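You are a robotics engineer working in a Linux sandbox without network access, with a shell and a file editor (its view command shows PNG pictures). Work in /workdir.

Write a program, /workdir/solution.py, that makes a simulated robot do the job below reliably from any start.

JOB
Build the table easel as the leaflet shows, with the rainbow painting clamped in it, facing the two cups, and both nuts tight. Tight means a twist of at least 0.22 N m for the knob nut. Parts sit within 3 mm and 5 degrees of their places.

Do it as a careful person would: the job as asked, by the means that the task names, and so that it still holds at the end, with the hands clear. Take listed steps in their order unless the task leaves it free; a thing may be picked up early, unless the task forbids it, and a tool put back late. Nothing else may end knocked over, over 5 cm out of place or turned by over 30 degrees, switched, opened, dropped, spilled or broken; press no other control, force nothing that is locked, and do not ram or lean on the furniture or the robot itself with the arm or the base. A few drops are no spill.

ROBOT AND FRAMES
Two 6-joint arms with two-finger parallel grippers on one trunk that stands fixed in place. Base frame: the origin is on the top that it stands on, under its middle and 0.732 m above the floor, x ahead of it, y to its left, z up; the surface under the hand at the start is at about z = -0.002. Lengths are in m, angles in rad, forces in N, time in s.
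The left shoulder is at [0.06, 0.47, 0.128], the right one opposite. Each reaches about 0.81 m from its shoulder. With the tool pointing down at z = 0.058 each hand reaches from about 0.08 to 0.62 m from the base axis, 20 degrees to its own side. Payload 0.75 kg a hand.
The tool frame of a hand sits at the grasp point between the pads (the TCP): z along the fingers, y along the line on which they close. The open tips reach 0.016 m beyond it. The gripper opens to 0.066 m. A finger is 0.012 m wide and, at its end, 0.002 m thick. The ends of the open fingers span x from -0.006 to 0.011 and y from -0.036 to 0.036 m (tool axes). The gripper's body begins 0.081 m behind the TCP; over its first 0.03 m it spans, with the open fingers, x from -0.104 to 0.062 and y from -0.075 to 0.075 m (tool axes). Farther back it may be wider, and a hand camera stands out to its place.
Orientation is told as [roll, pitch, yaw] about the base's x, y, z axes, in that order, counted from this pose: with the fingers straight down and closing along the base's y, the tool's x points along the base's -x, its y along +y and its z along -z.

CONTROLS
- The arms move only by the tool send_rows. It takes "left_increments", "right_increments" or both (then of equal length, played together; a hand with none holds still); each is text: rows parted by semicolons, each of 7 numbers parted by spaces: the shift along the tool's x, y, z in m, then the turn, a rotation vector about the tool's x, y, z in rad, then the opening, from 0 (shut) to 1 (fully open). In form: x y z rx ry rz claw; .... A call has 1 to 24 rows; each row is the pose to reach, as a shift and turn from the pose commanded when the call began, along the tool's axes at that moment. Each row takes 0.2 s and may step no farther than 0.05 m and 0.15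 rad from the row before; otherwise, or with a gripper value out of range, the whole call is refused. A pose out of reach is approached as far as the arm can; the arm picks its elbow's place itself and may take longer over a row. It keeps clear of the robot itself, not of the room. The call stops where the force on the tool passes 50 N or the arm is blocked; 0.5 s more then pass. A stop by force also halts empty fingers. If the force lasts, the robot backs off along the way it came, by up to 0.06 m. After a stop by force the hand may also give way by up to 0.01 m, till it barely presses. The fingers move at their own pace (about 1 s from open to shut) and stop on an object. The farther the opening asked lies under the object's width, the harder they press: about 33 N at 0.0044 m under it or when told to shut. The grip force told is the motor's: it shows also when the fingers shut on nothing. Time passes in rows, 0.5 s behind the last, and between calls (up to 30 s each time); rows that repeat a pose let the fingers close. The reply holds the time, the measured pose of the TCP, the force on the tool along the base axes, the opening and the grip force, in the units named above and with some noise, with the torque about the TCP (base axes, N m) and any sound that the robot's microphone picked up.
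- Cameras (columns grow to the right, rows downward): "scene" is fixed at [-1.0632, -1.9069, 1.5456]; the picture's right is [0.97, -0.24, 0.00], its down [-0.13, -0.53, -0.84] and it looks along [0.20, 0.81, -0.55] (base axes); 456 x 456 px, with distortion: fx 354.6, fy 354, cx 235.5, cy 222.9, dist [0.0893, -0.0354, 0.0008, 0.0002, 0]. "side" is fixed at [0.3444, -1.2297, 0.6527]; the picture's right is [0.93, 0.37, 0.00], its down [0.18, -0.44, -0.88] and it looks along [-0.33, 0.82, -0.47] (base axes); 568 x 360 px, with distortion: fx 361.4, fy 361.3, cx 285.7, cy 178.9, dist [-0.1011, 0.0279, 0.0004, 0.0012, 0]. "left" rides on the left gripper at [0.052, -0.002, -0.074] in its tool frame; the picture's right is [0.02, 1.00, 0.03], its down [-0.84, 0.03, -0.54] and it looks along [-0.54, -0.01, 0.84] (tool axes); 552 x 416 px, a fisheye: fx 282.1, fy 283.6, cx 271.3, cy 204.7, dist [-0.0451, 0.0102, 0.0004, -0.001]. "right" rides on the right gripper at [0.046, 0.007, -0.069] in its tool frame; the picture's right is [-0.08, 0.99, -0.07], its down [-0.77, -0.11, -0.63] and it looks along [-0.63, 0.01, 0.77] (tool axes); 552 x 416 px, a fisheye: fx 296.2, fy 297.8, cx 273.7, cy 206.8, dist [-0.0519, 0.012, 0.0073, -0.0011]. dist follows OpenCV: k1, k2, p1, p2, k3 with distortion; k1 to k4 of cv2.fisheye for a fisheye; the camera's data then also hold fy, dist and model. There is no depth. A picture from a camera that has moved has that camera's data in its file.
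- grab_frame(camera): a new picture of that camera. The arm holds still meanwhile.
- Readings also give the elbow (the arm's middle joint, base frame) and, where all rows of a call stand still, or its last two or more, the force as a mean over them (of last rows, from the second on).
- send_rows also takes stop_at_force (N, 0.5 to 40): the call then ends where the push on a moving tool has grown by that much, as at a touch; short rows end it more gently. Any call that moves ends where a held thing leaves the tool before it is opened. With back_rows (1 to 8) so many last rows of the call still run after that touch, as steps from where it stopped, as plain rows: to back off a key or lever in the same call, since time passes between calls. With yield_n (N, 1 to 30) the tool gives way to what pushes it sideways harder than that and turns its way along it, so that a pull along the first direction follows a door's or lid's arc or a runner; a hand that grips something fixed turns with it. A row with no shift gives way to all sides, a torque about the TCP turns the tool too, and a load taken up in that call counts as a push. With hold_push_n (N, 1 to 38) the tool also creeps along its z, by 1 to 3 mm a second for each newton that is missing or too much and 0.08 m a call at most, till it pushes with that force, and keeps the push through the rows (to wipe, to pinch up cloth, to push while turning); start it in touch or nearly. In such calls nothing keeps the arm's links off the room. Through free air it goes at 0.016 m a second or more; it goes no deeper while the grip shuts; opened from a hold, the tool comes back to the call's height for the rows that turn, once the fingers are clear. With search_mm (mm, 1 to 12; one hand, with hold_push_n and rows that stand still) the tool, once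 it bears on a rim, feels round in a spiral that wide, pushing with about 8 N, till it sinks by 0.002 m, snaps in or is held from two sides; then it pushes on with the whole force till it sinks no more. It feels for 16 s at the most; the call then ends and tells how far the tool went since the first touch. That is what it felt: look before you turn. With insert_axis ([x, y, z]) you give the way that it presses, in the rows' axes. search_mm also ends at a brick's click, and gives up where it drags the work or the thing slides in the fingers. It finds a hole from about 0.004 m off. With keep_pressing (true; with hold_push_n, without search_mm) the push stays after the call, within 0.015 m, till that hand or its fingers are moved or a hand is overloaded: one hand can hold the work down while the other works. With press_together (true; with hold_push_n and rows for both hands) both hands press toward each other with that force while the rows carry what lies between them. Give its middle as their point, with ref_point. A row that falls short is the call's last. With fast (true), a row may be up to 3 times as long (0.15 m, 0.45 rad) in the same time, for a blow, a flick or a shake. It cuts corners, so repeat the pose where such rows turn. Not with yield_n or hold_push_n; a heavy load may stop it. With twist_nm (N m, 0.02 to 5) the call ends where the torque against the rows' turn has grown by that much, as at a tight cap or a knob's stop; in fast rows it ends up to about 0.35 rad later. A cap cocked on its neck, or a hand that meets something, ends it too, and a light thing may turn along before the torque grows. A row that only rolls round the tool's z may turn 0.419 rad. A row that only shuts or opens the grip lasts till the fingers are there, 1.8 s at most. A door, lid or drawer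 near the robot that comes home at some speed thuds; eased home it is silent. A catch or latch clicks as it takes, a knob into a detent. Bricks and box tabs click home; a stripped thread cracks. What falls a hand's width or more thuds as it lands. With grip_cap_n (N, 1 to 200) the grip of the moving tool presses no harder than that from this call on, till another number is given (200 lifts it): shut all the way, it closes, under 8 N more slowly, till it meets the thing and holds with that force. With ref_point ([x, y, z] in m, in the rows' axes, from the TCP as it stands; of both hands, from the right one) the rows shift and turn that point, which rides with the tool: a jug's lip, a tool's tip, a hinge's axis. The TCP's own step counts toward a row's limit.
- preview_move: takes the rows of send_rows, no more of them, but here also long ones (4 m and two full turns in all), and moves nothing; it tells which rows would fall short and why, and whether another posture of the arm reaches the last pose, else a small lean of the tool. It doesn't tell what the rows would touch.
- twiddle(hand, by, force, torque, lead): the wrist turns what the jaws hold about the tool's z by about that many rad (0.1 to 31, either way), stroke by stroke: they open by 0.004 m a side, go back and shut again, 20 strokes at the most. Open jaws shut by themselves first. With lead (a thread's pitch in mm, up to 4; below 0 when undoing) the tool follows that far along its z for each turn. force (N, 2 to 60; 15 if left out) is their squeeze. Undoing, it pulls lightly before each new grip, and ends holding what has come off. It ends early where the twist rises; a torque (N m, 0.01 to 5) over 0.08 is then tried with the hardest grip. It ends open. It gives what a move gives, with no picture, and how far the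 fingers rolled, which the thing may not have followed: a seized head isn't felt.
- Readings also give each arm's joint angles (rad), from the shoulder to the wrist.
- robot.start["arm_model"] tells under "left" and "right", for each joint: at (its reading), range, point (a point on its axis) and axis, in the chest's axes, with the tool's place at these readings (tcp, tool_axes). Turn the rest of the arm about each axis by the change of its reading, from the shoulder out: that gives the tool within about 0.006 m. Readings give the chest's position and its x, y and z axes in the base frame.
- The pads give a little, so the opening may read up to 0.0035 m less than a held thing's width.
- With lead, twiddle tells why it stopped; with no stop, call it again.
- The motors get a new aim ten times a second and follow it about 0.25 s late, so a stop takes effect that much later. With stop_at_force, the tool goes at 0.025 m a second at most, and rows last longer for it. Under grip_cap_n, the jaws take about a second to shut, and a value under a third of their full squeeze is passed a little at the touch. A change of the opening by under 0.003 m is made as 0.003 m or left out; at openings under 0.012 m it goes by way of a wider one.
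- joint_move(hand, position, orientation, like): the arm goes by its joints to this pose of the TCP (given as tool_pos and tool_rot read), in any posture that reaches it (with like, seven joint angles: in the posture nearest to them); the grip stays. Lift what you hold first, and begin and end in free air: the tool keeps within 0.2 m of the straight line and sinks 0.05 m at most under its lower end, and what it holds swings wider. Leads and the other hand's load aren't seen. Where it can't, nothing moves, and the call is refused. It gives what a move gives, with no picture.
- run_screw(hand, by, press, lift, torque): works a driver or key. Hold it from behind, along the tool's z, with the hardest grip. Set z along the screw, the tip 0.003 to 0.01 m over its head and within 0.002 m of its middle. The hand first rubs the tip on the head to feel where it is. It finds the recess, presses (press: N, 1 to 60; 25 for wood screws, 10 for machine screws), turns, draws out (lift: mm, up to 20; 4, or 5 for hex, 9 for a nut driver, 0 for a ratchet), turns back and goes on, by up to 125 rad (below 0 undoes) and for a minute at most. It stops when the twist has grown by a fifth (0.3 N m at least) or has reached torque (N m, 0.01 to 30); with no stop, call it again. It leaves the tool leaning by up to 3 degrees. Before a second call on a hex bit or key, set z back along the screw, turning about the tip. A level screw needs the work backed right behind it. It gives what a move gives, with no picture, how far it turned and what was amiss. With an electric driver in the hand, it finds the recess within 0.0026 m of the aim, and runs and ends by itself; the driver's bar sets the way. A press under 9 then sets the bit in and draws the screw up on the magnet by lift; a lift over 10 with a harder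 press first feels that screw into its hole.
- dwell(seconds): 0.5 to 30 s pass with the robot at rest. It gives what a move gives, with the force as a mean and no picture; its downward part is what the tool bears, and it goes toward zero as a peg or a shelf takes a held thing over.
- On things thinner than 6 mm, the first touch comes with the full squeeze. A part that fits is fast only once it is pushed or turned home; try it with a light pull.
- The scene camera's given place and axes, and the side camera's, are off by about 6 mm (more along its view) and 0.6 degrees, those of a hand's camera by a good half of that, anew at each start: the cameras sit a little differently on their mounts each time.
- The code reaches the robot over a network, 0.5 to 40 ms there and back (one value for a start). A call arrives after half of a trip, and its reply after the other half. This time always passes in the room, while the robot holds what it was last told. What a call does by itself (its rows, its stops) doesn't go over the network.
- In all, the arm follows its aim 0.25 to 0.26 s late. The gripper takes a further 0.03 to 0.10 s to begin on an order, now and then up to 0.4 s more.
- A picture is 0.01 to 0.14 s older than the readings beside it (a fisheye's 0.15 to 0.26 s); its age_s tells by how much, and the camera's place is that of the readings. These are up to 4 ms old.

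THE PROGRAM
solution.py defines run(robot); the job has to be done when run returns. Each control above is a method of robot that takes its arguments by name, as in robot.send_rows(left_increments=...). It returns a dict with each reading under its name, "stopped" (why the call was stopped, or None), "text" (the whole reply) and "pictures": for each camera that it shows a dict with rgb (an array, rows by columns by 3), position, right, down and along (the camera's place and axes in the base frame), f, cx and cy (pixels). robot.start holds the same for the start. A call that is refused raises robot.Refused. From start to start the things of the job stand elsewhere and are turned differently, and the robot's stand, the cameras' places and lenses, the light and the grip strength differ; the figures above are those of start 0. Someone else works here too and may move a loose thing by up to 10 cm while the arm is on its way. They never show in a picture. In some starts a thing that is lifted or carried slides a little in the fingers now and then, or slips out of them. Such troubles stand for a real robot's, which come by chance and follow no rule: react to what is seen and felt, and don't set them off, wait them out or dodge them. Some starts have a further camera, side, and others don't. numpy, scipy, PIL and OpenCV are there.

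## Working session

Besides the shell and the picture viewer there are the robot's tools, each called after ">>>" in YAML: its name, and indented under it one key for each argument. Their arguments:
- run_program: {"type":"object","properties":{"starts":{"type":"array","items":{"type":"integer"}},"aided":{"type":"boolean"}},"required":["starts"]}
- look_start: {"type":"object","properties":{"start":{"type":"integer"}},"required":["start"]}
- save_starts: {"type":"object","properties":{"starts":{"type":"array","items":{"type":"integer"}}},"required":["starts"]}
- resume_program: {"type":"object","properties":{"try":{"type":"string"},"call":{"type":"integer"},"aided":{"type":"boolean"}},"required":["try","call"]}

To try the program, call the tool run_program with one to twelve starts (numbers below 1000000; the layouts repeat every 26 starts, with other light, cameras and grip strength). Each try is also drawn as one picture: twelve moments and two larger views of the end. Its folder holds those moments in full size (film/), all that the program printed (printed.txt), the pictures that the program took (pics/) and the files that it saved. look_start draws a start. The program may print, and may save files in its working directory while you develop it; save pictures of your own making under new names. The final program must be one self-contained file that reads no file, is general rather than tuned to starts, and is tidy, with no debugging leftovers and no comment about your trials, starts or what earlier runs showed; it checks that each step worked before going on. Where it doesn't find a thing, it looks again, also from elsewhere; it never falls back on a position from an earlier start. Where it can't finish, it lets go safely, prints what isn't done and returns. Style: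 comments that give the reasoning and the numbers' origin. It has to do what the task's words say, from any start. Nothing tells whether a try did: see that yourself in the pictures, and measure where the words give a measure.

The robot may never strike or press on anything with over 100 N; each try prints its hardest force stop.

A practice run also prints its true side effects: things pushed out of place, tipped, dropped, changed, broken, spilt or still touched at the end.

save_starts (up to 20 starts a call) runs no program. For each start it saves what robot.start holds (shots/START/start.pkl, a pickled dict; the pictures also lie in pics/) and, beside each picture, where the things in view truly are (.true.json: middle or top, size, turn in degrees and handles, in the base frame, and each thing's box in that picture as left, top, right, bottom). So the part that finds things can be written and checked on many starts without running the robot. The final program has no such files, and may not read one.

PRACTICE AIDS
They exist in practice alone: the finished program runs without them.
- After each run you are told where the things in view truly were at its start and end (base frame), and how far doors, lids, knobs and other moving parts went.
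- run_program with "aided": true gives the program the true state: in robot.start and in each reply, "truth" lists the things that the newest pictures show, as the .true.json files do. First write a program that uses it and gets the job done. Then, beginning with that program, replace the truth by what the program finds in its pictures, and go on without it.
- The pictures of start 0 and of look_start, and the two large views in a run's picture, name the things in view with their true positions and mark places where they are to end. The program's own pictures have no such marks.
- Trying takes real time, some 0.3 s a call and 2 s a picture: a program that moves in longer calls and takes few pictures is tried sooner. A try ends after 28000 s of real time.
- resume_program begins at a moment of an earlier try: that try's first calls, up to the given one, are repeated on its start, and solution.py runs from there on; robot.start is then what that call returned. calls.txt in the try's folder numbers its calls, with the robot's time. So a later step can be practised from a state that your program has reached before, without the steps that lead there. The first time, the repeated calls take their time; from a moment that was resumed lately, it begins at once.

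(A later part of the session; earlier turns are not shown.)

>>> run_program:
  starts: [112,114,124,10,20]
  aided: true

```text
start 112: the program ran to its end; ended at 778 s after 656 calls; force stops 0; side effects: the hand isn't clear of ea canvas; picture: runs/049_start112/film.png
truly, at the start (base frame, m): easel base middle [0.38, 0.09, 0.014], turned -99.0 degrees; upright middle [0.383, 0.336, 0.023], turned 163.0 degrees; upright middle [0.43, 0.343, 0.022], turned -92.0 degrees; ledge peg middle [0.264, -0.222, 0.012], turned -16.0 degrees; ledge peg middle [0.292, -0.113, 0.012], turned 172.0 degrees; foot rail middle [0.116, -0.12, 0.005], turned 89.0 degrees; ledge middle [0.248, 0.387, 0.012], turned 59.0 degrees; rainbow painting middle [0.506, 0.27, 0.009], turned -79.0 degrees; clamp bar middle [0.314, -0.449, 0.004], turned -153.0 degrees; head rail middle [0.132, -0.344, 0.003], turned 9.0 degrees; steel cup middle [0.272, -0.338, 0.011], turned 128.0 degrees; steel cup middle [0.469, -0.302, 0.011], turned -93.0 degrees; knob nut middle [0.181, -0.064, 0.004], turned 115.0 degrees; knob nut middle [0.191, 0.155, 0.004], turned -90.0 degrees; peg board middle [0.287, -0.137, 0.002], turned 74.0 degrees; clamp rest middle [0.39, -0.215, 0.003], turned -102.0 degrees
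truly, at the end (base frame, m): easel base middle [0.21, 0.025, 0.014], turned -106.0 degrees; upright middle [0.323, 0.283, 0.023], turned 111.0 degrees; upright middle [0.37, 0.28, 0.02], turned -105.0 degrees; ledge peg middle [0.264, -0.222, 0.012], turned -16.0 degrees; ledge peg middle [0.292, -0.113, 0.012], turned 172.0 degrees; foot rail middle [0.049, -0.214, 0.005], turned 51.0 degrees; ledge middle [0.248, 0.387, 0.012], turned 59.0 degrees; rainbow painting middle [0.426, 0.132, 0.005], turned -96.0 degrees; clamp bar middle [0.314, -0.449, 0.004], turned -153.0 degrees; head rail middle [0.132, -0.344, 0.003], turned 9.0 degrees; steel cup middle [0.272, -0.338, 0.011], turned 128.0 degrees; steel cup middle [0.469, -0.302, 0.011], turned -93.0 degrees; leaflet middle [0.597, -0.031, 0.131], turned -99.0 degrees; peg board middle [0.287, -0.137, 0.002], turned 74.0 degrees; upright board middle [0.346, 0.289, 0.005], turned -105.0 degrees; clamp rest middle [0.39, -0.215, 0.003], turned -102.0 degrees
no grasp of the painting suits its place
656 [([0.426, 0.132, 0.005], -96.0, 90)]

start 114: the program ran to its end; ended at 578 s after 322 calls; force stops 0; side effects: the hand isn't clear of ea canvas; picture: runs/049_start114/film.png
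truly, at the start (base frame, m): easel base middle [0.233, -0.053, 0.013], turned -171.0 degrees; upright middle [0.316, 0.186, 0.022], turned -169.0 degrees; upright middle [0.366, 0.203, 0.022], turned -167.0 degrees; ledge peg middle [0.15, 0.223, 0.012], turned 175.0 degrees; ledge peg middle [0.144, 0.145, 0.012], turned -4.0 degrees; foot rail middle [0.197, -0.307, 0.004], turned -44.0 degrees; ledge middle [0.34, -0.255, 0.011], turned -94.0 degrees; rainbow painting middle [0.415, 0.205, 0.025], turned -90.0 degrees; clamp bar middle [0.454, -0.272, 0.008], turned -83.0 degrees; head rail middle [0.428, -0.485, 0.002], turned -81.0 degrees; steel cup middle [0.35, -0.573, 0.011], turned -121.0 degrees; steel cup middle [0.35, -0.505, 0.011], turned 169.0 degrees; knob nut middle [0.215, 0.105, 0.003], turned -150.0 degrees; knob nut middle [0.28, 0.397, 0.003], turned -27.0 degrees; clamp rest middle [0.451, -0.252, 0.003], turned -85.0 degrees; upright board middle [0.341, 0.192, 0.004], turned -80.0 degrees
truly, at the end (base frame, m): easel base middle [0.247, -0.033, 0.013], turned 80.0 degrees; upright middle [0.313, 0.187, 0.022], turned -90.0 degrees; upright middle [0.362, 0.203, 0.022], turned -83.0 degrees; ledge peg middle [0.149, 0.228, 0.012], turned 177.0 degrees; ledge peg middle [0.146, 0.15, 0.012], turned -2.0 degrees; foot rail middle [0.197, -0.307, 0.004], turned -44.0 degrees; ledge middle [0.34, -0.255, 0.011], turned -94.0 degrees; rainbow painting middle [0.503, 0.492, 0.045], turned -87.0 degrees; clamp bar middle [0.454, -0.272, 0.008], turned -83.0 degrees; head rail middle [0.428, -0.485, 0.002], turned -81.0 degrees; steel cup middle [0.35, -0.573, 0.011], turned -121.0 degrees; steel cup middle [0.35, -0.505, 0.011], turned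 169.0 degrees; knob nut middle [0.215, 0.105, 0.003], turned -150.0 degrees; knob nut middle [0.28, 0.397, 0.003], turned -27.0 degrees; corner block middle [0.321, 0.62, 0.012], turned -107.0 degrees; slotted block middle [0.528, 0.234, 0.006], turned -93.0 degrees
no grasp of the painting suits its place
322 [([0.503, 0.492, 0.045], -87.0, 0)]

start 124: the program ran to its end; ended at 837 s after 585 calls; force stops 0; side effects: the hand isn't clear of ea canvas; picture: runs/049_start124/film.png
truly, at the start (base frame, m): easel base middle [0.328, 0.061, 0.015], turned -67.0 degrees; upright middle [0.292, 0.394, 0.023], turned 167.0 degrees; upright middle [0.362, 0.393, 0.016], turned 130.0 degrees; ledge peg middle [0.228, 0.428, 0.013], turned 169.0 degrees; ledge peg middle [0.213, 0.348, 0.013], turned -11.0 degrees; foot rail middle [0.19, -0.288, 0.005], turned 94.0 degrees; ledge middle [0.302, -0.235, 0.013], turned -92.0 degrees; rainbow painting middle [0.456, 0.26, 0.005], turned -64.0 degrees; clamp bar middle [0.383, -0.236, 0.012], turned -86.0 degrees; head rail middle [0.569, -0.367, 0.003], turned -169.0 degrees; steel cup middle [0.344, -0.455, 0.012], turned -7.0 degrees; steel cup middle [0.206, -0.473, 0.012], turned -163.0 degrees; knob nut middle [0.14, 0.18, 0.004], turned 0.0 degrees; knob nut middle [0.15, 0.011, 0.004], turned -21.0 degrees; clamp rest middle [0.384, -0.217, 0.004], turned -91.0 degrees; leaflet middle [0.561, -0.028, 0.13], turned -90.0 degrees
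truly, at the end (base frame, m): easel base middle [0.235, -0.002, 0.015], turned -90.0 degrees; upright middle [0.29, 0.398, 0.023], turned 71.0 degrees; upright middle [0.382, 0.392, 0.007], turned 86.0 degrees; foot rail middle [0.185, -0.369, 0.013], turned 89.0 degrees; ledge middle [0.273, -0.338, 0.013], turned -89.0 degrees; rainbow painting middle [0.301, 0.21, 0.009], turned -57.0 degrees; clamp bar middle [0.383, -0.236, 0.012], turned -86.0 degrees; head rail middle [0.569, -0.367, 0.003], turned -169.0 degrees; steel cup middle [0.344, -0.455, 0.012], turned -7.0 degrees; steel cup middle [0.206, -0.473, 0.012], turned -163.0 degrees; knob nut middle [0.14, 0.18, 0.004], turned 0.0 degrees; knob nut middle [0.047, 0.241, 0.004], turned -114.0 degrees; peg board middle [0.213, 0.348, 0.003], turned -101.0 degrees; upright board middle [0.31, 0.408, 0.005], turned -97.0 degrees; slotted block middle [0.542, 0.303, 0.007], turned -65.0 degrees; leaflet middle [0.561, -0.028, 0.13], turned -90.0 degrees
Setback (bring the base within reach): the foot rail slipped out of the right hand.
no grasp of the painting suits its place
585 [([0.301, 0.21, 0.009], -57.0, 92)]

start 10: the program ran to its end; ended at 556 s after 327 calls; force stops 0; side effects: the hand isn't clear of ea canvas; picture: runs/049_start10/film.png
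truly, at the start (base frame, m): easel base middle [0.233, -0.053, 0.013], turned -171.0 degrees; upright middle [0.312, 0.185, 0.022], turned 180.0 degrees; upright middle [0.339, 0.199, 0.022], turned -142.0 degrees; ledge peg middle [0.15, 0.223, 0.012], turned 175.0 degrees; ledge peg middle [0.144, 0.145, 0.012], turned -4.0 degrees; foot rail middle [0.197, -0.307, 0.004], turned -44.0 degrees; ledge middle [0.34, -0.255, 0.011], turned -94.0 degrees; rainbow painting middle [0.413, 0.213, 0.009], turned -87.0 degrees; clamp bar middle [0.454, -0.272, 0.008], turned -84.0 degrees; head rail middle [0.428, -0.485, 0.002], turned -81.0 degrees; steel cup middle [0.35, -0.573, 0.011], turned -121.0 degrees; steel cup middle [0.35, -0.505, 0.011], turned 169.0 degrees; knob nut middle [0.215, 0.105, 0.003], turned -150.0 degrees; knob nut middle [0.28, 0.397, 0.003], turned -27.0 degrees; upright board middle [0.341, 0.192, 0.004], turned -80.0 degrees; peg board middle [0.145, 0.144, 0.002], turned -94.0 degrees
truly, at the end (base frame, m): easel base middle [0.254, -0.038, 0.013], turned 81.0 degrees; upright middle [0.308, 0.184, 0.022], turned -7.0 degrees; upright middle [0.335, 0.197, 0.022], turned -15.0 degrees; ledge peg middle [0.15, 0.223, 0.012], turned 175.0 degrees; foot rail middle [0.197, -0.307, 0.004], turned -44.0 degrees; ledge middle [0.34, -0.255, 0.011], turned -94.0 degrees; rainbow painting middle [0.467, 0.482, 0.045], turned 92.0 degrees; clamp bar middle [0.454, -0.272, 0.008], turned -84.0 degrees; head rail middle [0.428, -0.485, 0.002], turned -81.0 degrees; steel cup middle [0.35, -0.573, 0.011], turned -121.0 degrees; steel cup middle [0.35, -0.505, 0.011], turned 169.0 degrees; knob nut middle [0.28, 0.397, 0.003], turned -27.0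 degrees; corner block middle [0.321, 0.62, 0.012], turned -107.0 degrees; corner block middle [0.227, 0.614, 0.012], turned -112.0 degrees; slotted block middle [0.525, 0.23, 0.006], turned -92.0 degrees; top block middle [0.302, -0.677, 0.006], turned -72.0 degrees
327 [([0.467, 0.482, 0.045], 92.0, 0)]

start 20: the program ran to its end; ended at 700 s after 415 calls; force stops 0; side effects: the hand isn't clear of ea canvas; picture: runs/049_start20/film.png
truly, at the start (base frame, m): easel base middle [0.328, 0.06, 0.015], turned -67.0 degrees; upright middle [0.292, 0.394, 0.023], turned 167.0 degrees; upright middle [0.362, 0.393, 0.016], turned 125.0 degrees; ledge peg middle [0.228, 0.428, 0.013], turned 169.0 degrees; ledge peg middle [0.213, 0.348, 0.013], turned -11.0 degrees; foot rail middle [0.19, -0.288, 0.005], turned 94.0 degrees; ledge middle [0.302, -0.235, 0.013], turned -92.0 degrees; rainbow painting middle [0.459, 0.259, 0.005], turned -67.0 degrees; clamp bar middle [0.383, -0.237, 0.012], turned -86.0 degrees; head rail middle [0.569, -0.368, 0.003], turned -169.0 degrees; steel cup middle [0.344, -0.456, 0.012], turned -7.0 degrees; steel cup middle [0.206, -0.473, 0.012], turned -163.0 degrees; knob nut middle [0.14, 0.18, 0.004], turned 0.0 degrees; knob nut middle [0.15, 0.011, 0.004], turned -21.0 degrees; clamp rest middle [0.384, -0.217, 0.004], turned -91.0 degrees; leaflet middle [0.561, -0.028, 0.13], turned -90.0 degrees
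truly, at the end (base frame, m): easel base middle [0.238, 0.004, 0.015], turned -88.0 degrees; upright middle [0.284, 0.396, 0.023], turned -5.0 degrees; upright middle [0.366, 0.389, 0.007], turned 65.0 degrees; foot rail middle [0.19, -0.288, 0.005], turned 94.0 degrees; ledge middle [0.302, -0.235, 0.013], turned -92.0 degrees; rainbow painting middle [0.333, 0.207, 0.012], turned -55.0 degrees; clamp bar middle [0.383, -0.237, 0.012], turned -86.0 degrees; head rail middle [0.569, -0.368, 0.003], turned -169.0 degrees; steel cup middle [0.344, -0.456, 0.012], turned -7.0 degrees; steel cup middle [0.206, -0.473, 0.012], turned -163.0 degrees; knob nut middle [0.14, 0.18, 0.004], turned 0.0 degrees; knob nut middle [0.046, -0.23, 0.004], turned 132.0 degrees; peg board middle [0.213, 0.347, 0.003], turned -101.0 degrees; upright board middle [0.305, 0.405, 0.005], turned -100.0 degrees; slotted block middle [0.542, 0.302, 0.007], turned -65.0 degrees; leaflet middle [0.561, -0.028, 0.13], turned -90.0 degrees
no grasp of the painting suits its place
415 [([0.333, 0.207, 0.012], -55.0, 90)]
```

```bash
cd /workdir && for s in 10 114 20; do echo == $s; f=runs/049_start$s/log.txt; n=$(grep -n "MARK stand" $f | head -1 | cut -d: -f1); tail -n +$n $f | grep "identified\|stand up\| tip\|TROUBLE\|drag\|take\|fetch" | sed -E 's/([0-9]\.[0-9]{3})[0-9]+/\1/g; s/ +/ /g; s/^1\| //; s/painting //' | grep -v "inf by table inf"| head -44 | cut -c1-130; done
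```

```text
== 10
88 identified True [414.45 207.12 13.28] [0.01 1. 0.09] [([0.413, 0.213, 0.009], -87.0, 85)]
90 stand up right [1. 0. 0.] [ 0.13 0.63 -0.77 0.41 0.13 0.02]
105 stand up left [-1. -0. -0.] [ 0.04 -0.74 -0.67 0.41 0.28 0.02]
124 tip [-12.05 7.29 0.23] [ 3.84 -12.09 -0.46] [-0.8, 6.3, -3.1] [([0.424, 0.207, 0.014], -85.0, 84)]
125 tip [-11.93 7.48 1.63] [ 4.73 -10.42 0.11] [-2.0, 6.4, -2.6] [([0.425, 0.205, 0.024], -86.0, 84)]
126 tip [ 2.29 -2.25 0.22] [10.97 -1.94 0.88] [-1.6, 0.7, -4.7] [([0.418, 0.219, 0.009], -85.0, 85)]
127 tip [ 2.29 -2.25 0.22] [10.46 -1.26 1.17] [-0.7, 0.5, -5.3] [([0.418, 0.219, 0.009], -85.0, 85)]
128 tip [ 2.29 -2.25 0.22] [10.24 -2.59 1.5 ] [0.8, 0.2, -2.9] [([0.418, 0.219, 0.009], -85.0, 85)]
129 tip [ 2.29 -2.25 0.22] [ 9.65 -2.47 0.48] [-6.0, 2.1, -0.6] [([0.418, 0.219, 0.009], -85.0, 85)]
130 tip [ 2.29 -2.25 0.22] [ 8.68 -3.96 1.03] [-3.5, 2.6, 0.5] [([0.418, 0.219, 0.009], -85.0, 85)]
146 identified True [419.68 213.48 12.37] [-0. 1. -0.09] [([0.418, 0.22, 0.009], -85.0, 85)]
166 stand up right [-1. -0. -0.] [ 0.12 0.68 -0.72 0.42 0.14 0.02]
181 stand up left [1. 0. 0.] [ 0.07 -0.74 -0.67 0.42 0.29 0.02]
202 tip [-17.86 12.27 0.7 ] [ 5.58 -12.89 4.87] [-1.8, 8.8, -4.2] [([0.427, 0.21, 0.014], -74.0, 85)]
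203 tip [-18.03 12.44 0.82] [ 6.96 -10.2 2.57] [-1.9, 7.5, -2.8] [([0.434, 0.209, 0.023], -80.0, 85)]
204 tip [-17.9 12.62 2.24] [ 5.88 -10.74 1.15] [-1.9, 7.3, -1.1] [([0.437, 0.206, 0.031], -82.0, 85)]
205 tip [-17.76 12.8 3.65] [ 4.04 -11.71 -1.56] [-1.3, 7.0, 0.7] [([0.439, 0.202, 0.041], -84.0, 85)]
206 tip [-18.63 14.17 6.09] [ 3.34 -10. -6.45] [-2.0, 6.9, 4.7] [([0.441, 0.193, 0.05], -85.0, 85)]
207 tip [-18.05 14.58 10.21] [ 5.58 -7.32 -5.13] [-5.1, 7.6, 8.0] [([0.442, 0.182, 0.053], -83.0, 90)]
208 tip [-18.05 14.58 10.21] [ 5.77 -3.88 -7.36] [-2.5, 3.9, 8.6] [([0.443, 0.169, 0.057], -83.0, 90)]
224 identified True [434.96 201.91 6.66] [0. 1. 0.] [([0.434, 0.208, 0.004], -86.0, 90)]
225 stand up right [-1. -0. -0.] [ 0.13 0.68 -0.72 0.43 0.13 0.02]
240 stand up left [1. 0. 0.] [ 0.04 -0.74 -0.67 0.44 0.28 0.02]
258 tip [-11.82 6.27 -0.29] [ 2.62 -11.99 0.59] [-1.3, 7.3, -4.0] [([0.442, 0.205, 0.009], -84.0, 90)]
259 tip [-11.82 6.27 -0.29] [ 3.09 -10.37 0.57] [-1.4, 5.6, -3.5] [([0.444, 0.203, 0.02], -85.0, 90)]
260 tip [-11.75 6.36 0.42] [ 1.95 -10.4 0.04] [0.2, 6.8, -1.1] [([0.445, 0.199, 0.03], -85.0, 90)]
261 tip [-11.31 6.7 2.04] [ 1.57 -9.89 -2.88] [1.0, 5.8, 0.0] [([0.445, 0.193, 0.04], -86.0, 90)]
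262 tip [-11.92 7.44 3.56] [-0.92 -9.95 -6.5 ] [-1.7, 7.5, 4.6] [([0.447, 0.184, 0.049], -87.0, 89)]
263 tip [-11.66 7.78 4.4 ] [ 0.05 -6.28 -9.41] [-4.9, 6.6, 9.2] [([0.447, 0.173, 0.055], -86.0, 90)]
264 tip [-5.6 3.42 3.93] [ 4.07 1.53 -9.81] [-3.2, 2.8, 6.6] [([0.444, 0.161, 0.057], -85.0, 90)]
280 identified True [437.2 154.91 59.81] [-1. -0. -0.] [([0.437, 0.163, 0.057], -91.0, 90)]
280 fetch direct inf by table 5.138 here 0.120 finish 0.119
280 take left [ 0. 0. 40.] [ 0.71 0. -0.71] [0.71 0. 0.71]
304 fetch direct 0.384 by table 3.952 here 0.125 finish 0.119
304 take left [ 0. 0. 40.] [-0.5 0. -0.87] [-0.87 0. 0.5 ]
== 114
92 identified True [416.87 198.62 28.02] [0.1 0.94 0.31] [([0.415, 0.205, 0.025], -90.0, 72)]
117 drag left [ 21.02 -13.56 0. 33.87 -195.08 0. ] [-0. -0.47 -0.88]
148 identified True [432.02 182.04 15.71] [-0. 0.99 0.17] [([0.43, 0.19, 0.012], -77.0, 80)]
148 drag left [-5.31 5.4 0. -2.37 2. 0. ] [ 0.09 0.15 -0.98]
177 identified True [430.46 185.5 14.74] [-0. 0.99 -0.17] [([0.428, 0.193, 0.012], -76.0, 80)]
177 drag left [-1.32 4.23 0. -4.17 3.76 0. ] [ 0.09 0.15 -0.98]
207 identified True [430.51 184.55 15.36] [ 0. 0.99 -0.17] [([0.429, 0.193, 0.012], -75.0, 80)]
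207 drag left [ 7.32 -8.02 0. -1.59 2.15 0. ] [ 0.09 0.15 -0.98]
233 identified True [430.71 184.92 12.01] [ 0. 1. -0.08] [([0.429, 0.193, 0.008], -72.0, 85)]
233 stand up right [-1. -0. -0.] [-0.05 0.74 -0.67 0.45 0.11 0.02]
248 stand up left [1. 0. 0.] [ 0.23 -0.7 -0.67 0.41 0.26 0.02]
273 tip [-21.11 16.71 4.22] [ 2.71 -6.96 -0.99] [-2.4, 4.2, -3.9] [([0.449, 0.18, 0.011], -71.0, 89)]
274 tip [-18.66 15.26 5.62] [ 3.01 -4.42 -2.97] [-1.2, 4.3, -3.2] [([0.448, 0.178, 0.022], -71.0, 90)]
275 tip [-17.44 14.54 6.31] [ 4.64 -3.52 -3.83] [-2.3, 4.8, -2.1] [([0.448, 0.175, 0.031], -72.0, 90)]
276 tip [-17.27 14.72 7.7 ] [ 4.66 -4.2 -4.46] [-2.0, 5.2, -0.9] [([0.451, 0.171, 0.04], -73.0, 90)]
277 tip [-17.18 14.99 9.19] [ 2.87 -3.24 -8.25] [-5.5, 5.4, 2.7] [([0.455, 0.163, 0.049], -75.0, 89)]
278 tip [-17.18 14.99 9.19] [ -0.53 -5.63 -11.85] [-4.7, 5.9, 7.5] [([0.461, 0.155, 0.057], -82.0, 88)]
279 tip [-4.98 5.92 7.92] [ 5.67 0.61 -11.42] [-4.6, 2.8, 4.1] [([0.461, 0.148, 0.057], -83.0, 90)]
296 identified True [461.99 136.1 59.99] [-1. 0. -0.] [([0.461, 0.145, 0.057], -82.0, 90)]
296 fetch direct inf by table 5.107 here 0.142 finish 0.120
296 take left [ 0. 0. 40.] [ 0.71 0. -0.71] [0.71 0. 0.71]
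== 20
126 identified True [463.1 259.54 8.12] [0.01 1. 0. ] [([0.459, 0.259, 0.005], -67.0, 90)]
133 drag left [ -35.15 -18.32 0. -149.86 -76.64 0. ] [ 0. 0.17 -0.98]
159 identified True [320.29 183.43 7.74] [0. 1. 0.] [([0.316, 0.185, 0.005], -70.0, 90)]
159 stand up right [-0. -0. -1.] [ 0.53 0.37 -0.77 0.26 0.16 0.02]
172 stand up left [0. 0. 1.] [-0.54 -0.2 -0.82 0.38 0.21 0.02]
191 tip [14.05 -3.4 1.55] [-10.9 -4.15 0.89] [3.1, 2.6, -2.5] [([0.307, 0.185, 0.011], -74.0, 97)]
192 tip [14.09 -3.18 2.87] [-9.65 -2.75 -0.1 ] [3.3, 2.0, -3.1] [([0.304, 0.185, 0.018], -73.0, 105)]
193 tip [-1.83 1.57 2.51] [-1.75 4.03 0.84] [6.8, -3.6, -1.2] [([0.32, 0.19, 0.005], -67.0, 90)]
194 tip [-2.08 1.57 2.34] [-2. 2.84 0.61] [6.9, -3.6, -2.3] [([0.32, 0.19, 0.005], -67.0, 90)]
195 tip [-2.08 1.57 2.34] [-1.44 3.1 0.69] [6.6, -3.8, -1.8] [([0.32, 0.19, 0.005], -67.0, 90)]
196 tip [-2.08 1.57 2.34] [-1.54 3.91 0.27] [7.5, -3.8, -0.6] [([0.32, 0.19, 0.005], -67.0, 90)]
197 tip [-2.08 1.57 2.34] [-2.04 2.98 0.06] [6.9, -4.9, -0.3] [([0.32, 0.19, 0.005], -67.0, 90)]
213 identified True [324.69 189.25 7.85] [0. 1. 0.] [([0.32, 0.191, 0.005], -67.0, 90)]
213 stand up right [-0. -0. -1.] [ 0.51 0.39 -0.77 0.27 0.16 0.02]
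227 stand up left [0. 0. 1.] [-0.53 -0.23 -0.82 0.38 0.22 0.02]
242 tip [ 8.26 -1.64 2.69] [-9.25 -3.06 1.04] [1.9, 2.7, -2.2] [([0.317, 0.191, 0.011], -69.0, 97)]
243 tip [ 3.59 -0.18 2.56] [-3.16 2.87 -0.15] [1.3, -0.3, -3.6] [([0.321, 0.194, 0.005], -67.0, 90)]
244 tip [0.43 0.88 2.57] [-1.53 3.23 0.13] [6.5, -3.4, -1.5] [([0.323, 0.195, 0.005], -66.0, 90)]
245 tip [0.43 0.88 2.57] [-1.73 3.66 -0.4 ] [6.8, -4.5, -2.1] [([0.323, 0.195, 0.005], -66.0, 90)]
246 tip [0.19 0.88 2.41] [-2.55 3.37 0.27] [6.9, -3.9, -1.8] [([0.323, 0.195, 0.005], -66.0, 90)]
247 tip [0.19 0.88 2.41] [-1.97 2.79 -0.18] [6.8, -3.5, -0.2] [([0.323, 0.195, 0.005], -66.0, 90)]
248 tip [0.19 0.88 2.41] [-0.46 4.2 -0.41] [6.4, -3.9, -0.3] [([0.323, 0.195, 0.005], -66.0, 90)]
263 identified True [327.1 193.86 7.77] [-0. 1. 0.] [([0.324, 0.195, 0.005], -66.0, 90)]
263 stand up right [-0. -0. -1.] [ 0.5 0.4 -0.77 0.27 0.16 0.02]
277 stand up left [0. 0. 1.] [-0.52 -0.24 -0.82 0.38 0.22 0.02]
295 tip [13.88 -5.03 0.85] [-10.57 -4.72 1.27] [4.1, 2.5, -2.8] [([0.316, 0.197, 0.011], -71.0, 96)]
296 tip [13.93 -4.81 2.18] [-9.8 -3.63 0.74] [3.4, 2.3, -2.6] [([0.314, 0.197, 0.018], -70.0, 105)]
297 tip [-2.9 0.53 1.71] [-2.6 3.94 0.96] [7.0, -3.7, -3.2] [([0.328, 0.2, 0.011], -61.0, 90)]
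298 tip [-2.9 0.53 1.71] [-2.09 3.75 0.82] [7.0, -3.1, -1.9] [([0.328, 0.2, 0.011], -61.0, 90)]
299 tip [-2.9 0.53 1.71] [-1.37 2.38 0.27] [6.6, -3.3, -1.8] [([0.328, 0.2, 0.011], -61.0, 90)]
300 tip [-2.9 0.53 1.71] [-2.25 2.47 0.83] [7.1, -3.4, -1.2] [([0.328, 0.2, 0.011], -61.0, 90)]
301 tip [-2.9 0.53 1.71] [-1.51 4.04 0.01] [5.6, -4.0, -1.2] [([0.328, 0.2, 0.011], -61.0, 90)]
317 identified True [332.38 199.94 14.3 ] [0.1 0.99 0. ] [([0.329, 0.201, 0.011], -61.0, 90)]
317 stand up right [-0. -0. -1.] [ 0.47 0.44 -0.77 0.27 0.17 0.02]
333 stand up left [0. 0. 1.] [-0.5 -0.28 -0.82 0.39 0.23 0.03]
346 tip [ 5.71 -0.67 2.14] [-6.14 -3.27 -0.2 ] [1.4, 1.3, -3.5] [([0.328, 0.201, 0.018], -62.0, 99)]
347 tip [0.95 0.88 2.03] [-2.67 1.08 -0.95] [0.7, -0.8, -4.0] [([0.33, 0.205, 0.012], -56.0, 90)]
348 tip [0.95 0.88 2.03] [-1.1 1.35 0.33] [0.6, -0.7, -3.4] [([0.33, 0.205, 0.012], -56.0, 90)]
349 tip [0.95 0.88 2.03] [-1.46 0.64 1.72] [6.4, -3.4, -1.4] [([0.33, 0.205, 0.012], -56.0, 90)]
350 tip [0.95 0.88 2.03] [-1. 1.28 0.09] [6.6, -4.2, -0.4] [([0.33, 0.205, 0.012], -56.0, 90)]
351 tip [0.95 0.88 2.03] [-0.59 1.22 -0.41] [7.3, -3.3, -0.9] [([0.33, 0.205, 0.012], -56.0, 90)]
352 tip [0.95 0.88 2.03] [-0.95 0.79 -0.97] [6.7, -4.3, -1.7] [([0.33, 0.205, 0.012], -56.0, 90)]
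367 identified True [333.8 203.98 14.3 ] [ 0.11 0.99 -0. ] [([0.33, 0.205, 0.012], -56.0, 90)]
378 stand up right [-0. -0. -1.] [ 0.53 0.36 -0.77 0.28 0.16 0.03]
```

```bash
cd /workdir && for s in 112 124; do echo == $s; f=runs/049_start$s/log.txt; n=$(grep -n "MARK stand" $f | head -1 | cut -d: -f1); tail -n +$n $f | grep "identified\|stand up\| tip\|TROUBLE\|drag\|take\|fetch" | sed -E 's/([0-9]\.[0-9]{3})[0-9]+/\1/g; s/ +/ /g; s/^1\| //; s/painting //' | grep -v "inf by table inf"| awk '/ tip /{n++; if(n%7>3||n%7==0) next} {print}' | head -30 | cut -c1-130; done
```

```text
== 112
392 identified True [506.93 272.89 12.43] [ 0.02 1. -0.06] [([0.506, 0.27, 0.009], -79.0, 86)]
394 drag left [ -22.62 -72.93 0. -129.87 -197.68 0. ] [ 0.15 0.09 -0.98]
422 identified True [412.27 117.86 7.29] [ 0. 1. -0.01] [([0.411, 0.116, 0.005], -94.0, 90)]
422 stand up right [-1. -0. -0.] [ 0.04 0.64 -0.77 0.41 0.04 0.02]
435 stand up left [1. 0. 0.] [-0.03 -0.57 -0.82 0.42 0.19 0.02]
448 tip [-0.16 2.34 1.19] [-0.54 -9.27 4.45] [0.6, 3.6, -3.9] [([0.412, 0.117, 0.012], -93.0, 90)]
449 tip [0.87 1.64 1.19] [ 4.97 -0.89 3.01] [-0.4, 0.5, -3.7] [([0.413, 0.119, 0.005], -94.0, 90)]
450 tip [0.87 1.64 1.19] [ 3.8 -3.12 3.09] [1.0, -0.1, -4.0] [([0.413, 0.119, 0.005], -94.0, 90)]
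470 identified True [414.3 121.46 6.71] [0. 1. 0.] [([0.413, 0.119, 0.005], -94.0, 90)]
470 stand up right [-1. -0. -0.] [ 0.04 0.64 -0.77 0.41 0.05 0.02]
485 stand up left [1. 0. 0.] [-0.04 -0.57 -0.82 0.42 0.19 0.02]
498 tip [-3.92 0.98 0.03] [-2.33 -8.17 2.62] [0.1, 4.6, -4.2] [([0.416, 0.12, 0.013], -92.0, 90)]
499 tip [-0.59 -2.11 -0.48] [ 4.86 -0.16 2.37] [-0.5, 0.5, -4.2] [([0.418, 0.124, 0.005], -95.0, 90)]
500 tip [-0.59 -2.11 -0.48] [ 3.1 -0.79 1.74] [0.2, 0.7, -4.1] [([0.418, 0.124, 0.005], -95.0, 90)]
520 identified True [418.24 127.17 7.35] [0. 1. 0.] [([0.418, 0.124, 0.005], -95.0, 90)]
520 stand up right [-1. -0. -0.] [ 0.05 0.64 -0.77 0.42 0.05 0.02]
533 stand up left [1. 0. 0.] [-0.04 -0.57 -0.82 0.43 0.2 0.02]
548 tip [-3.13 3.96 1.87] [ 0.39 -13.98 1.64] [3.0, 3.7, -3.5] [([0.419, 0.121, 0.012], -91.0, 90)]
549 tip [-4.2 4.95 2.63] [ 4.93 -11.67 2.48] [0.3, 5.8, -2.3] [([0.422, 0.118, 0.02], -94.0, 90)]
550 tip [ 1.65 -0.43 1.37] [13.36 -0.5 3.46] [0.1, 0.3, -3.5] [([0.422, 0.126, 0.005], -95.0, 90)]
569 identified True [421.88 130.34 6.79] [0. 1. 0.] [([0.422, 0.126, 0.005], -95.0, 90)]
569 stand up right [-1. -0. -0.] [ 0.06 0.64 -0.77 0.42 0.06 0.02]
582 stand up left [1. 0. 0.] [-0.05 -0.57 -0.82 0.43 0.2 0.02]
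596 tip [-1.91 1.16 0.03] [-1.62 -8.55 2.17] [0.1, 3.6, -4.6] [([0.424, 0.127, 0.011], -95.0, 90)]
597 tip [-0.22 -0.1 -0.09] [4.99 0.55 2.01] [0.3, 0.7, -3.6] [([0.424, 0.129, 0.005], -95.0, 90)]
598 tip [-0.22 -0.1 -0.09] [ 4.17 -1.04 3.8 ] [0.1, 0.6, -3.5] [([0.424, 0.129, 0.005], -95.0, 90)]
619 identified True [423.78 132.67 7.7 ] [-0. 1. 0.] [([0.424, 0.129, 0.005], -95.0, 90)]
619 stand up right [-1. -0. -0.] [ 0.06 0.64 -0.77 0.42 0.06 0.02]
631 stand up left [1. 0. 0.] [-0.05 -0.57 -0.82 0.44 0.21 0.02]
646 tip [-2.17 1.63 1.07] [-1.02 -8.88 3.89] [0.1, 3.4, -3.7] [([0.425, 0.13, 0.012], -95.0, 90)]
== 124
211 identified True [458.88 262.59 7.91] [-0.01 1. 0.01] [([0.456, 0.26, 0.005], -64.0, 90)]
225 drag left [ -6.74 -10.58 0. -190.98 -77.2 0. ] [-0. 0.17 -0.98]
252 identified True [273.42 180.26 8.26] [-0. 1. -0.] [([0.27, 0.18, 0.005], -67.0, 90)]
256 stand up right [-0. -0. -1.] [ 0.51 0.39 -0.77 0.21 0.16 0.02]
272 stand up left [0. 0. 1.] [-0.52 -0.22 -0.82 0.33 0.21 0.02]
297 tip [18.71 -3.4 1.85] [-11.03 -4.6 0.4 ] [3.7, 2.6, -3.2] [([0.258, 0.18, 0.011], -72.0, 97)]
298 tip [18.71 -3.4 1.85] [-9.84 -2.39 -0.04] [2.9, 2.1, -4.1] [([0.256, 0.18, 0.018], -71.0, 106)]
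299 tip [-3.67 1.57 1.33] [-2.69 2.99 -1.71] [2.7, 0.0, -1.9] [([0.275, 0.188, 0.005], -65.0, 90)]
320 identified True [277.97 188.08 7.32] [ 0. 1. -0.] [([0.276, 0.188, 0.005], -65.0, 90)]
326 stand up right [-0. -0. -1.] [ 0.49 0.41 -0.77 0.22 0.16 0.02]
340 stand up left [0. 0. 1.] [-0.52 -0.25 -0.82 0.34 0.21 0.02]
364 tip [22.92 -5.35 1.26] [-11.61 -4.51 -0.81] [4.6, 2.6, -3.1] [([0.259, 0.187, 0.012], -73.0, 97)]
365 tip [22.99 -5.53 1.2 ] [-9.55 -2.91 -0.79] [4.7, 2.4, -4.3] [([0.257, 0.188, 0.018], -71.0, 105)]
366 tip [-3.66 0.43 0.58] [-2.18 2.99 -1.41] [2.8, -1.7, -3.0] [([0.28, 0.196, 0.005], -64.0, 90)]
387 identified True [283.62 196.88 7.91] [0. 1. 0.01] [([0.28, 0.196, 0.005], -64.0, 90)]
394 stand up right [-0. -0. -1.] [ 0.49 0.42 -0.77 0.22 0.17 0.02]
407 stand up left [0. 0. 1.] [-0.58 -0.29 -0.76 0.34 0.23 0.02]
433 tip [23.35 -5.87 1.28] [-10.73 -5.09 -0.24] [5.3, 3.0, -4.0] [([0.264, 0.198, 0.01], -70.0, 96)]
434 tip [23.35 -5.87 1.28] [-8.99 -3.21 -1.8 ] [3.9, 2.3, -2.7] [([0.262, 0.198, 0.018], -69.0, 105)]
435 tip [-2.43 0.07 0.67] [-2.98 3.55 -1.39] [5.7, -3.2, -3.6] [([0.287, 0.2, 0.005], -62.0, 90)]
454 identified True [290.81 201.08 8.31] [-0. 1. 0.01] [([0.288, 0.2, 0.005], -62.0, 90)]
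472 stand up right [-0. -0. -1.] [ 0.47 0.43 -0.77 0.23 0.17 0.02]
485 stand up left [0. 0. 1.] [-0.57 -0.3 -0.77 0.35 0.24 0.02]
507 tip [20.99 -6.42 -0.9 ] [-11.32 -5.34 -0.2 ] [5.2, 2.2, -3.4] [([0.276, 0.199, 0.011], -70.0, 97)]
508 tip [20.99 -6.42 -0.9 ] [-9.99 -4.66 -0.8 ] [3.7, 2.8, -2.0] [([0.274, 0.2, 0.018], -67.0, 104)]
509 tip [-3.98 -0.21 -1.3 ] [-3.48 2.38 -1.21] [4.3, -2.1, -2.3] [([0.297, 0.204, 0.009], -61.0, 90)]
528 identified True [299.01 204.14 12.06] [0.04 1. 0.04] [([0.296, 0.204, 0.009], -61.0, 92)]
536 stand up right [-0. -0. -1.] [ 0.47 0.44 -0.77 0.24 0.17 0.02]
550 stand up left [0. 0. 1.] [-0.56 -0.32 -0.77 0.35 0.24 0.03]
575 tip [19.91 -4.46 3.74] [-11.43 -4.45 -2.48] [5.1, 3.0, -3.1] [([0.282, 0.205, 0.015], -64.0, 102)]
```

```bash
cd /workdir && cat src/b_kin.py | sed -n 6,83p && grep -n "class ArmModel" -A62 src/e_belief.py && sed -n 120,123p runs/049_start10/calls.txt | cut -c1-300
```

```text
class Kinematics:
    """Closed-form model of one arm, measured off robot.start["arm_model"].

    Angles q are the six true joints, all counted as on the right arm (the left
    is its mirror image): waist, shoulder, elbow, forearm roll, wrist pitch, roll.
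    """

    JOINTS = [0, 1, 3, 4, 5, 6]          # the third of the seven readings is rigid

    def __init__(self, model, chest):
        point, axis = np.array(model["point"]), np.array(model["axis"])
        mirror = np.sign(axis[0, 2])
        self.sign = np.array([mirror, 1, 1, mirror, 1, mirror])
        self.shoulder = point[1] + chest
        upper, fore = point[3] - point[1], point[5] - point[3]
        self.upper, self.fore = norm(upper), norm(fore)
        self.hand = norm(model["tcp"] - point[5])
        self.low, self.high = np.array(model["range"])[self.JOINTS].T
        q = self.from_reading(model["at"])
        out = np.array([math.cos(q[0]), math.sin(q[0]), 0])
        self.bend = math.atan2(upper @ out, upper[2]) - q[1]    # the upper arm is cranked

    def from_reading(self, angles):
        return np.array(angles)[self.JOINTS] * self.sign

    def to_reading(self, q):
        return np.insert(q * self.sign, 2, 0.0).tolist()

    def chain(self, q):
        """Tool pose, elbow, wrist and the six axes, for one posture or a stack of them."""
        def about(axis, angle):
            return rots(np.multiply.outer(angle, axis))

        q = np.asarray(q).T
        waist = about(Z, q[0])
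        elbow = self.shoulder + waist @ about(Y, q[1] + self.bend) @ Z * self.upper
        fore = waist @ about(Y, q[1] + q[2])
        wrist = elbow + fore @ Z * self.fore
        rolled = fore @ about(Z, q[3])
        R = rolled @ about(Y, q[4]) @ about(Z, q[5])
        T = np.zeros(R.shape[:-2] + (4, 4))
        T[..., :3, :3], T[..., :3, 3], T[..., 3, 3] = R, wrist + R @ Z * self.hand, 1
        return T, elbow, wrist, [waist @ Z, waist @ Y, waist @ Y, fore @ Z, rolled @ Y, R @ Z]

    def forward(self, q):
        return self.chain(q)[0]

    def joint_twists(self, q):
        """6 x 6: what a small turn of each joint does, as a twist about the origin."""
        _, elbow, wrist, axes = self.chain(q)
        points = [self.shoulder, self.shoulder, elbow, wrist, wrist, wrist]
        return np.c_[np.cross(points, axes), axes].T

    def elbow_room(self, T):
        """Below zero where the robot may refuse to bring the hand this near to its own foot (mapped with preview_move)."""
        return np.linalg.norm(T[..., :3, 3] - 0.08 * T[..., :3, 2] - self.shoulder + 0.09 * Z, axis=-1) - 0.215

    def solve(self, T, offset=0.0):
        """Joint angles (elbow up, wrist bent forward) for one pose or a stack of them, and the margin in rad
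        to the nearest limit; the margin is below zero out of reach. The limits shift with the joints' offset."""
        R = T[..., :3, :3]
        w = T[..., :3, 3] - self.hand * R[..., 2] - self.shoulder
        waist = np.arctan2(w[..., 1], w[..., 0])
        out = np.hypot(w[..., 0], w[..., 1])
        cosine = (out ** 2 + w[..., 2] ** 2 - self.upper ** 2 - self.fore ** 2) / (2 * self.upper * self.fore)
        fold = np.arccos(np.clip(cosine, -1, 0.98))       # stretched right out, the elbow could flip over
        lean = np.arctan2(out, w[..., 2]) - np.arctan2(self.fore * np.sin(fold), self.upper + self.fore * np.cos(fold))
        cw, sw, cf, sf = np.cos(waist), np.sin(waist), np.cos(lean + fold), np.sin(lean + fold)
        fore = np.stack([np.stack([cw * cf, sw * cf, -sf], -1), np.stack([-sw, cw, 0 * sw], -1),
                         np.stack([cw * sf, sw * sf, cf], -1)], -2)
        W = fore @ R
        q = np.stack([waist, lean - self.bend, fold + self.bend, np.arctan2(W[..., 1, 2], W[..., 0, 2]),
                      np.arccos(np.clip(W[..., 2, 2], -1, 1)), np.arctan2(W[..., 2, 1], -W[..., 2, 0])], -1)
        margin = np.minimum(q - offset - self.low, self.high + offset - q).min(-1)
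        # With the arm or the wrist nearly straight, small moves need large joint turns: limits too.
        margin = np.minimum(margin, (q[..., 4] - 0.15) / 2)
        return q, np.minimum(margin, np.where(cosine < 0.98, (fold - 0.15) / 2, 2.5 * (0.99 - cosine)))
130:class ArmModel:
131-    """Where an arm truly is, given what its motors read."""
132-
133-    def __init__(self, belief, start, side):
134-        self.belief, self.side = belief, side
135-        self.kin = Kinematics(start["arm_model"][side], np.array(start["chest position"]))
136-        # Most of the "2 to 6 degrees" is a steady offset of each joint, largest at the wrist.
137-        self.offset = Numbers(belief, [0.025, 0.02, 0.02, 0.06, 0.04, 0.07])
138-        self.sag = Numbers(belief, [0, 0.02, 0.03, 0.03, 0.03, 0])       # rad per m of lever under gravity
139-        self.foot = Numbers(belief, [1.5 * MM] * 3 + [0.004, 0.004, 0])
140-        self.bracket = Numbers(belief, [3 * MM] * 3 + [0.004] * 3)
141-        self.drift = Numbers(belief, [0.001] * 3 + [0.002] * 3)          # the rest; it changes with posture
142-        self.tick = Numbers(belief, [0.0006] * 6)                        # readings come in steps of 0.0015 rad
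143-        self.q = self.drift.q = self.kin.from_reading(start[side + "_joint angles"])
144-        self.width = start[side + "_width"]
145-        camera = start["pictures"][side]
146-        axes = Rotation.from_matrix(np.column_stack([camera["right"], camera["down"], camera["along"]]))
147-        read = pose(from_rpy(start[side + "_tool_rot"]), start[side + "_tool_pos"])
148-        self.told_mount = inv(read) @ pose(axes.as_matrix(), camera["position"])
149-
150-    @property
151-    def mount(self):
152-        return self.told_mount @ self.bracket.T
153-
154-    @property
155-    def root(self):
156-        shoulder = shift(*self.kin.shoulder)
157-        return self.belief.stand.T @ shoulder @ self.foot.T @ inv(shoulder)
158-
159-    def levers(self, q):
160-        """Each joint's lever to a weight in the hand."""
161-        J = self.kin.joint_twists(q)
162-        return -J[2] - np.cross(J[3:].T, apply(self.kin.forward(q), -0.1 * Z))[:, 2]
163-
164-    def error(self, q):
165-        return self.offset.value + self.sag.value * self.levers(q) + self.drift.value + self.tick.value
166-
167-    def true_pose(self, q):
168-        return self.root @ self.kin.forward(q + self.error(q))
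169-
170-    @property
171-    def T(self):
172-        return self.true_pose(self.q)
173-
174-    @property
175-    def posture(self):
176-        return self.q + self.error(self.q)
177-
178-    def postures(self, T):
179-        """True joint angles for true poses, and their margin to the limits."""
180-        return self.kin.solve(inv(self.root) @ T, self.offset.value)
181-
182-    def jacobian(self, q=None):
183-        q = self.q if q is None else q
184-        J = self.kin.joint_twists(q + self.error(q))
185-        return self.belief.row((self.belief.stand, np.eye(6)), (self.foot, twists(shift(*self.kin.shoulder))),
186-                               (self.offset, J), (self.sag, J * self.levers(q)), (self.drift, J), (self.tick, J))
187-
188-    def assume(self, q):
189-        """Forget as much of the passing errors as going to this reading changes."""
190-        for numbers, keep in ((self.tick, 1.0 * (abs(q - self.drift.q) < 5e-4)),
191-                              (self.drift, math.exp(-norm(q - self.drift.q) / 0.7))):
192-            numbers.value = numbers.value * keep
120 250.9 s send_rows
121 251.6 s send_rows
122 252.4 s send_rows
123 253.1 s send_rows
```

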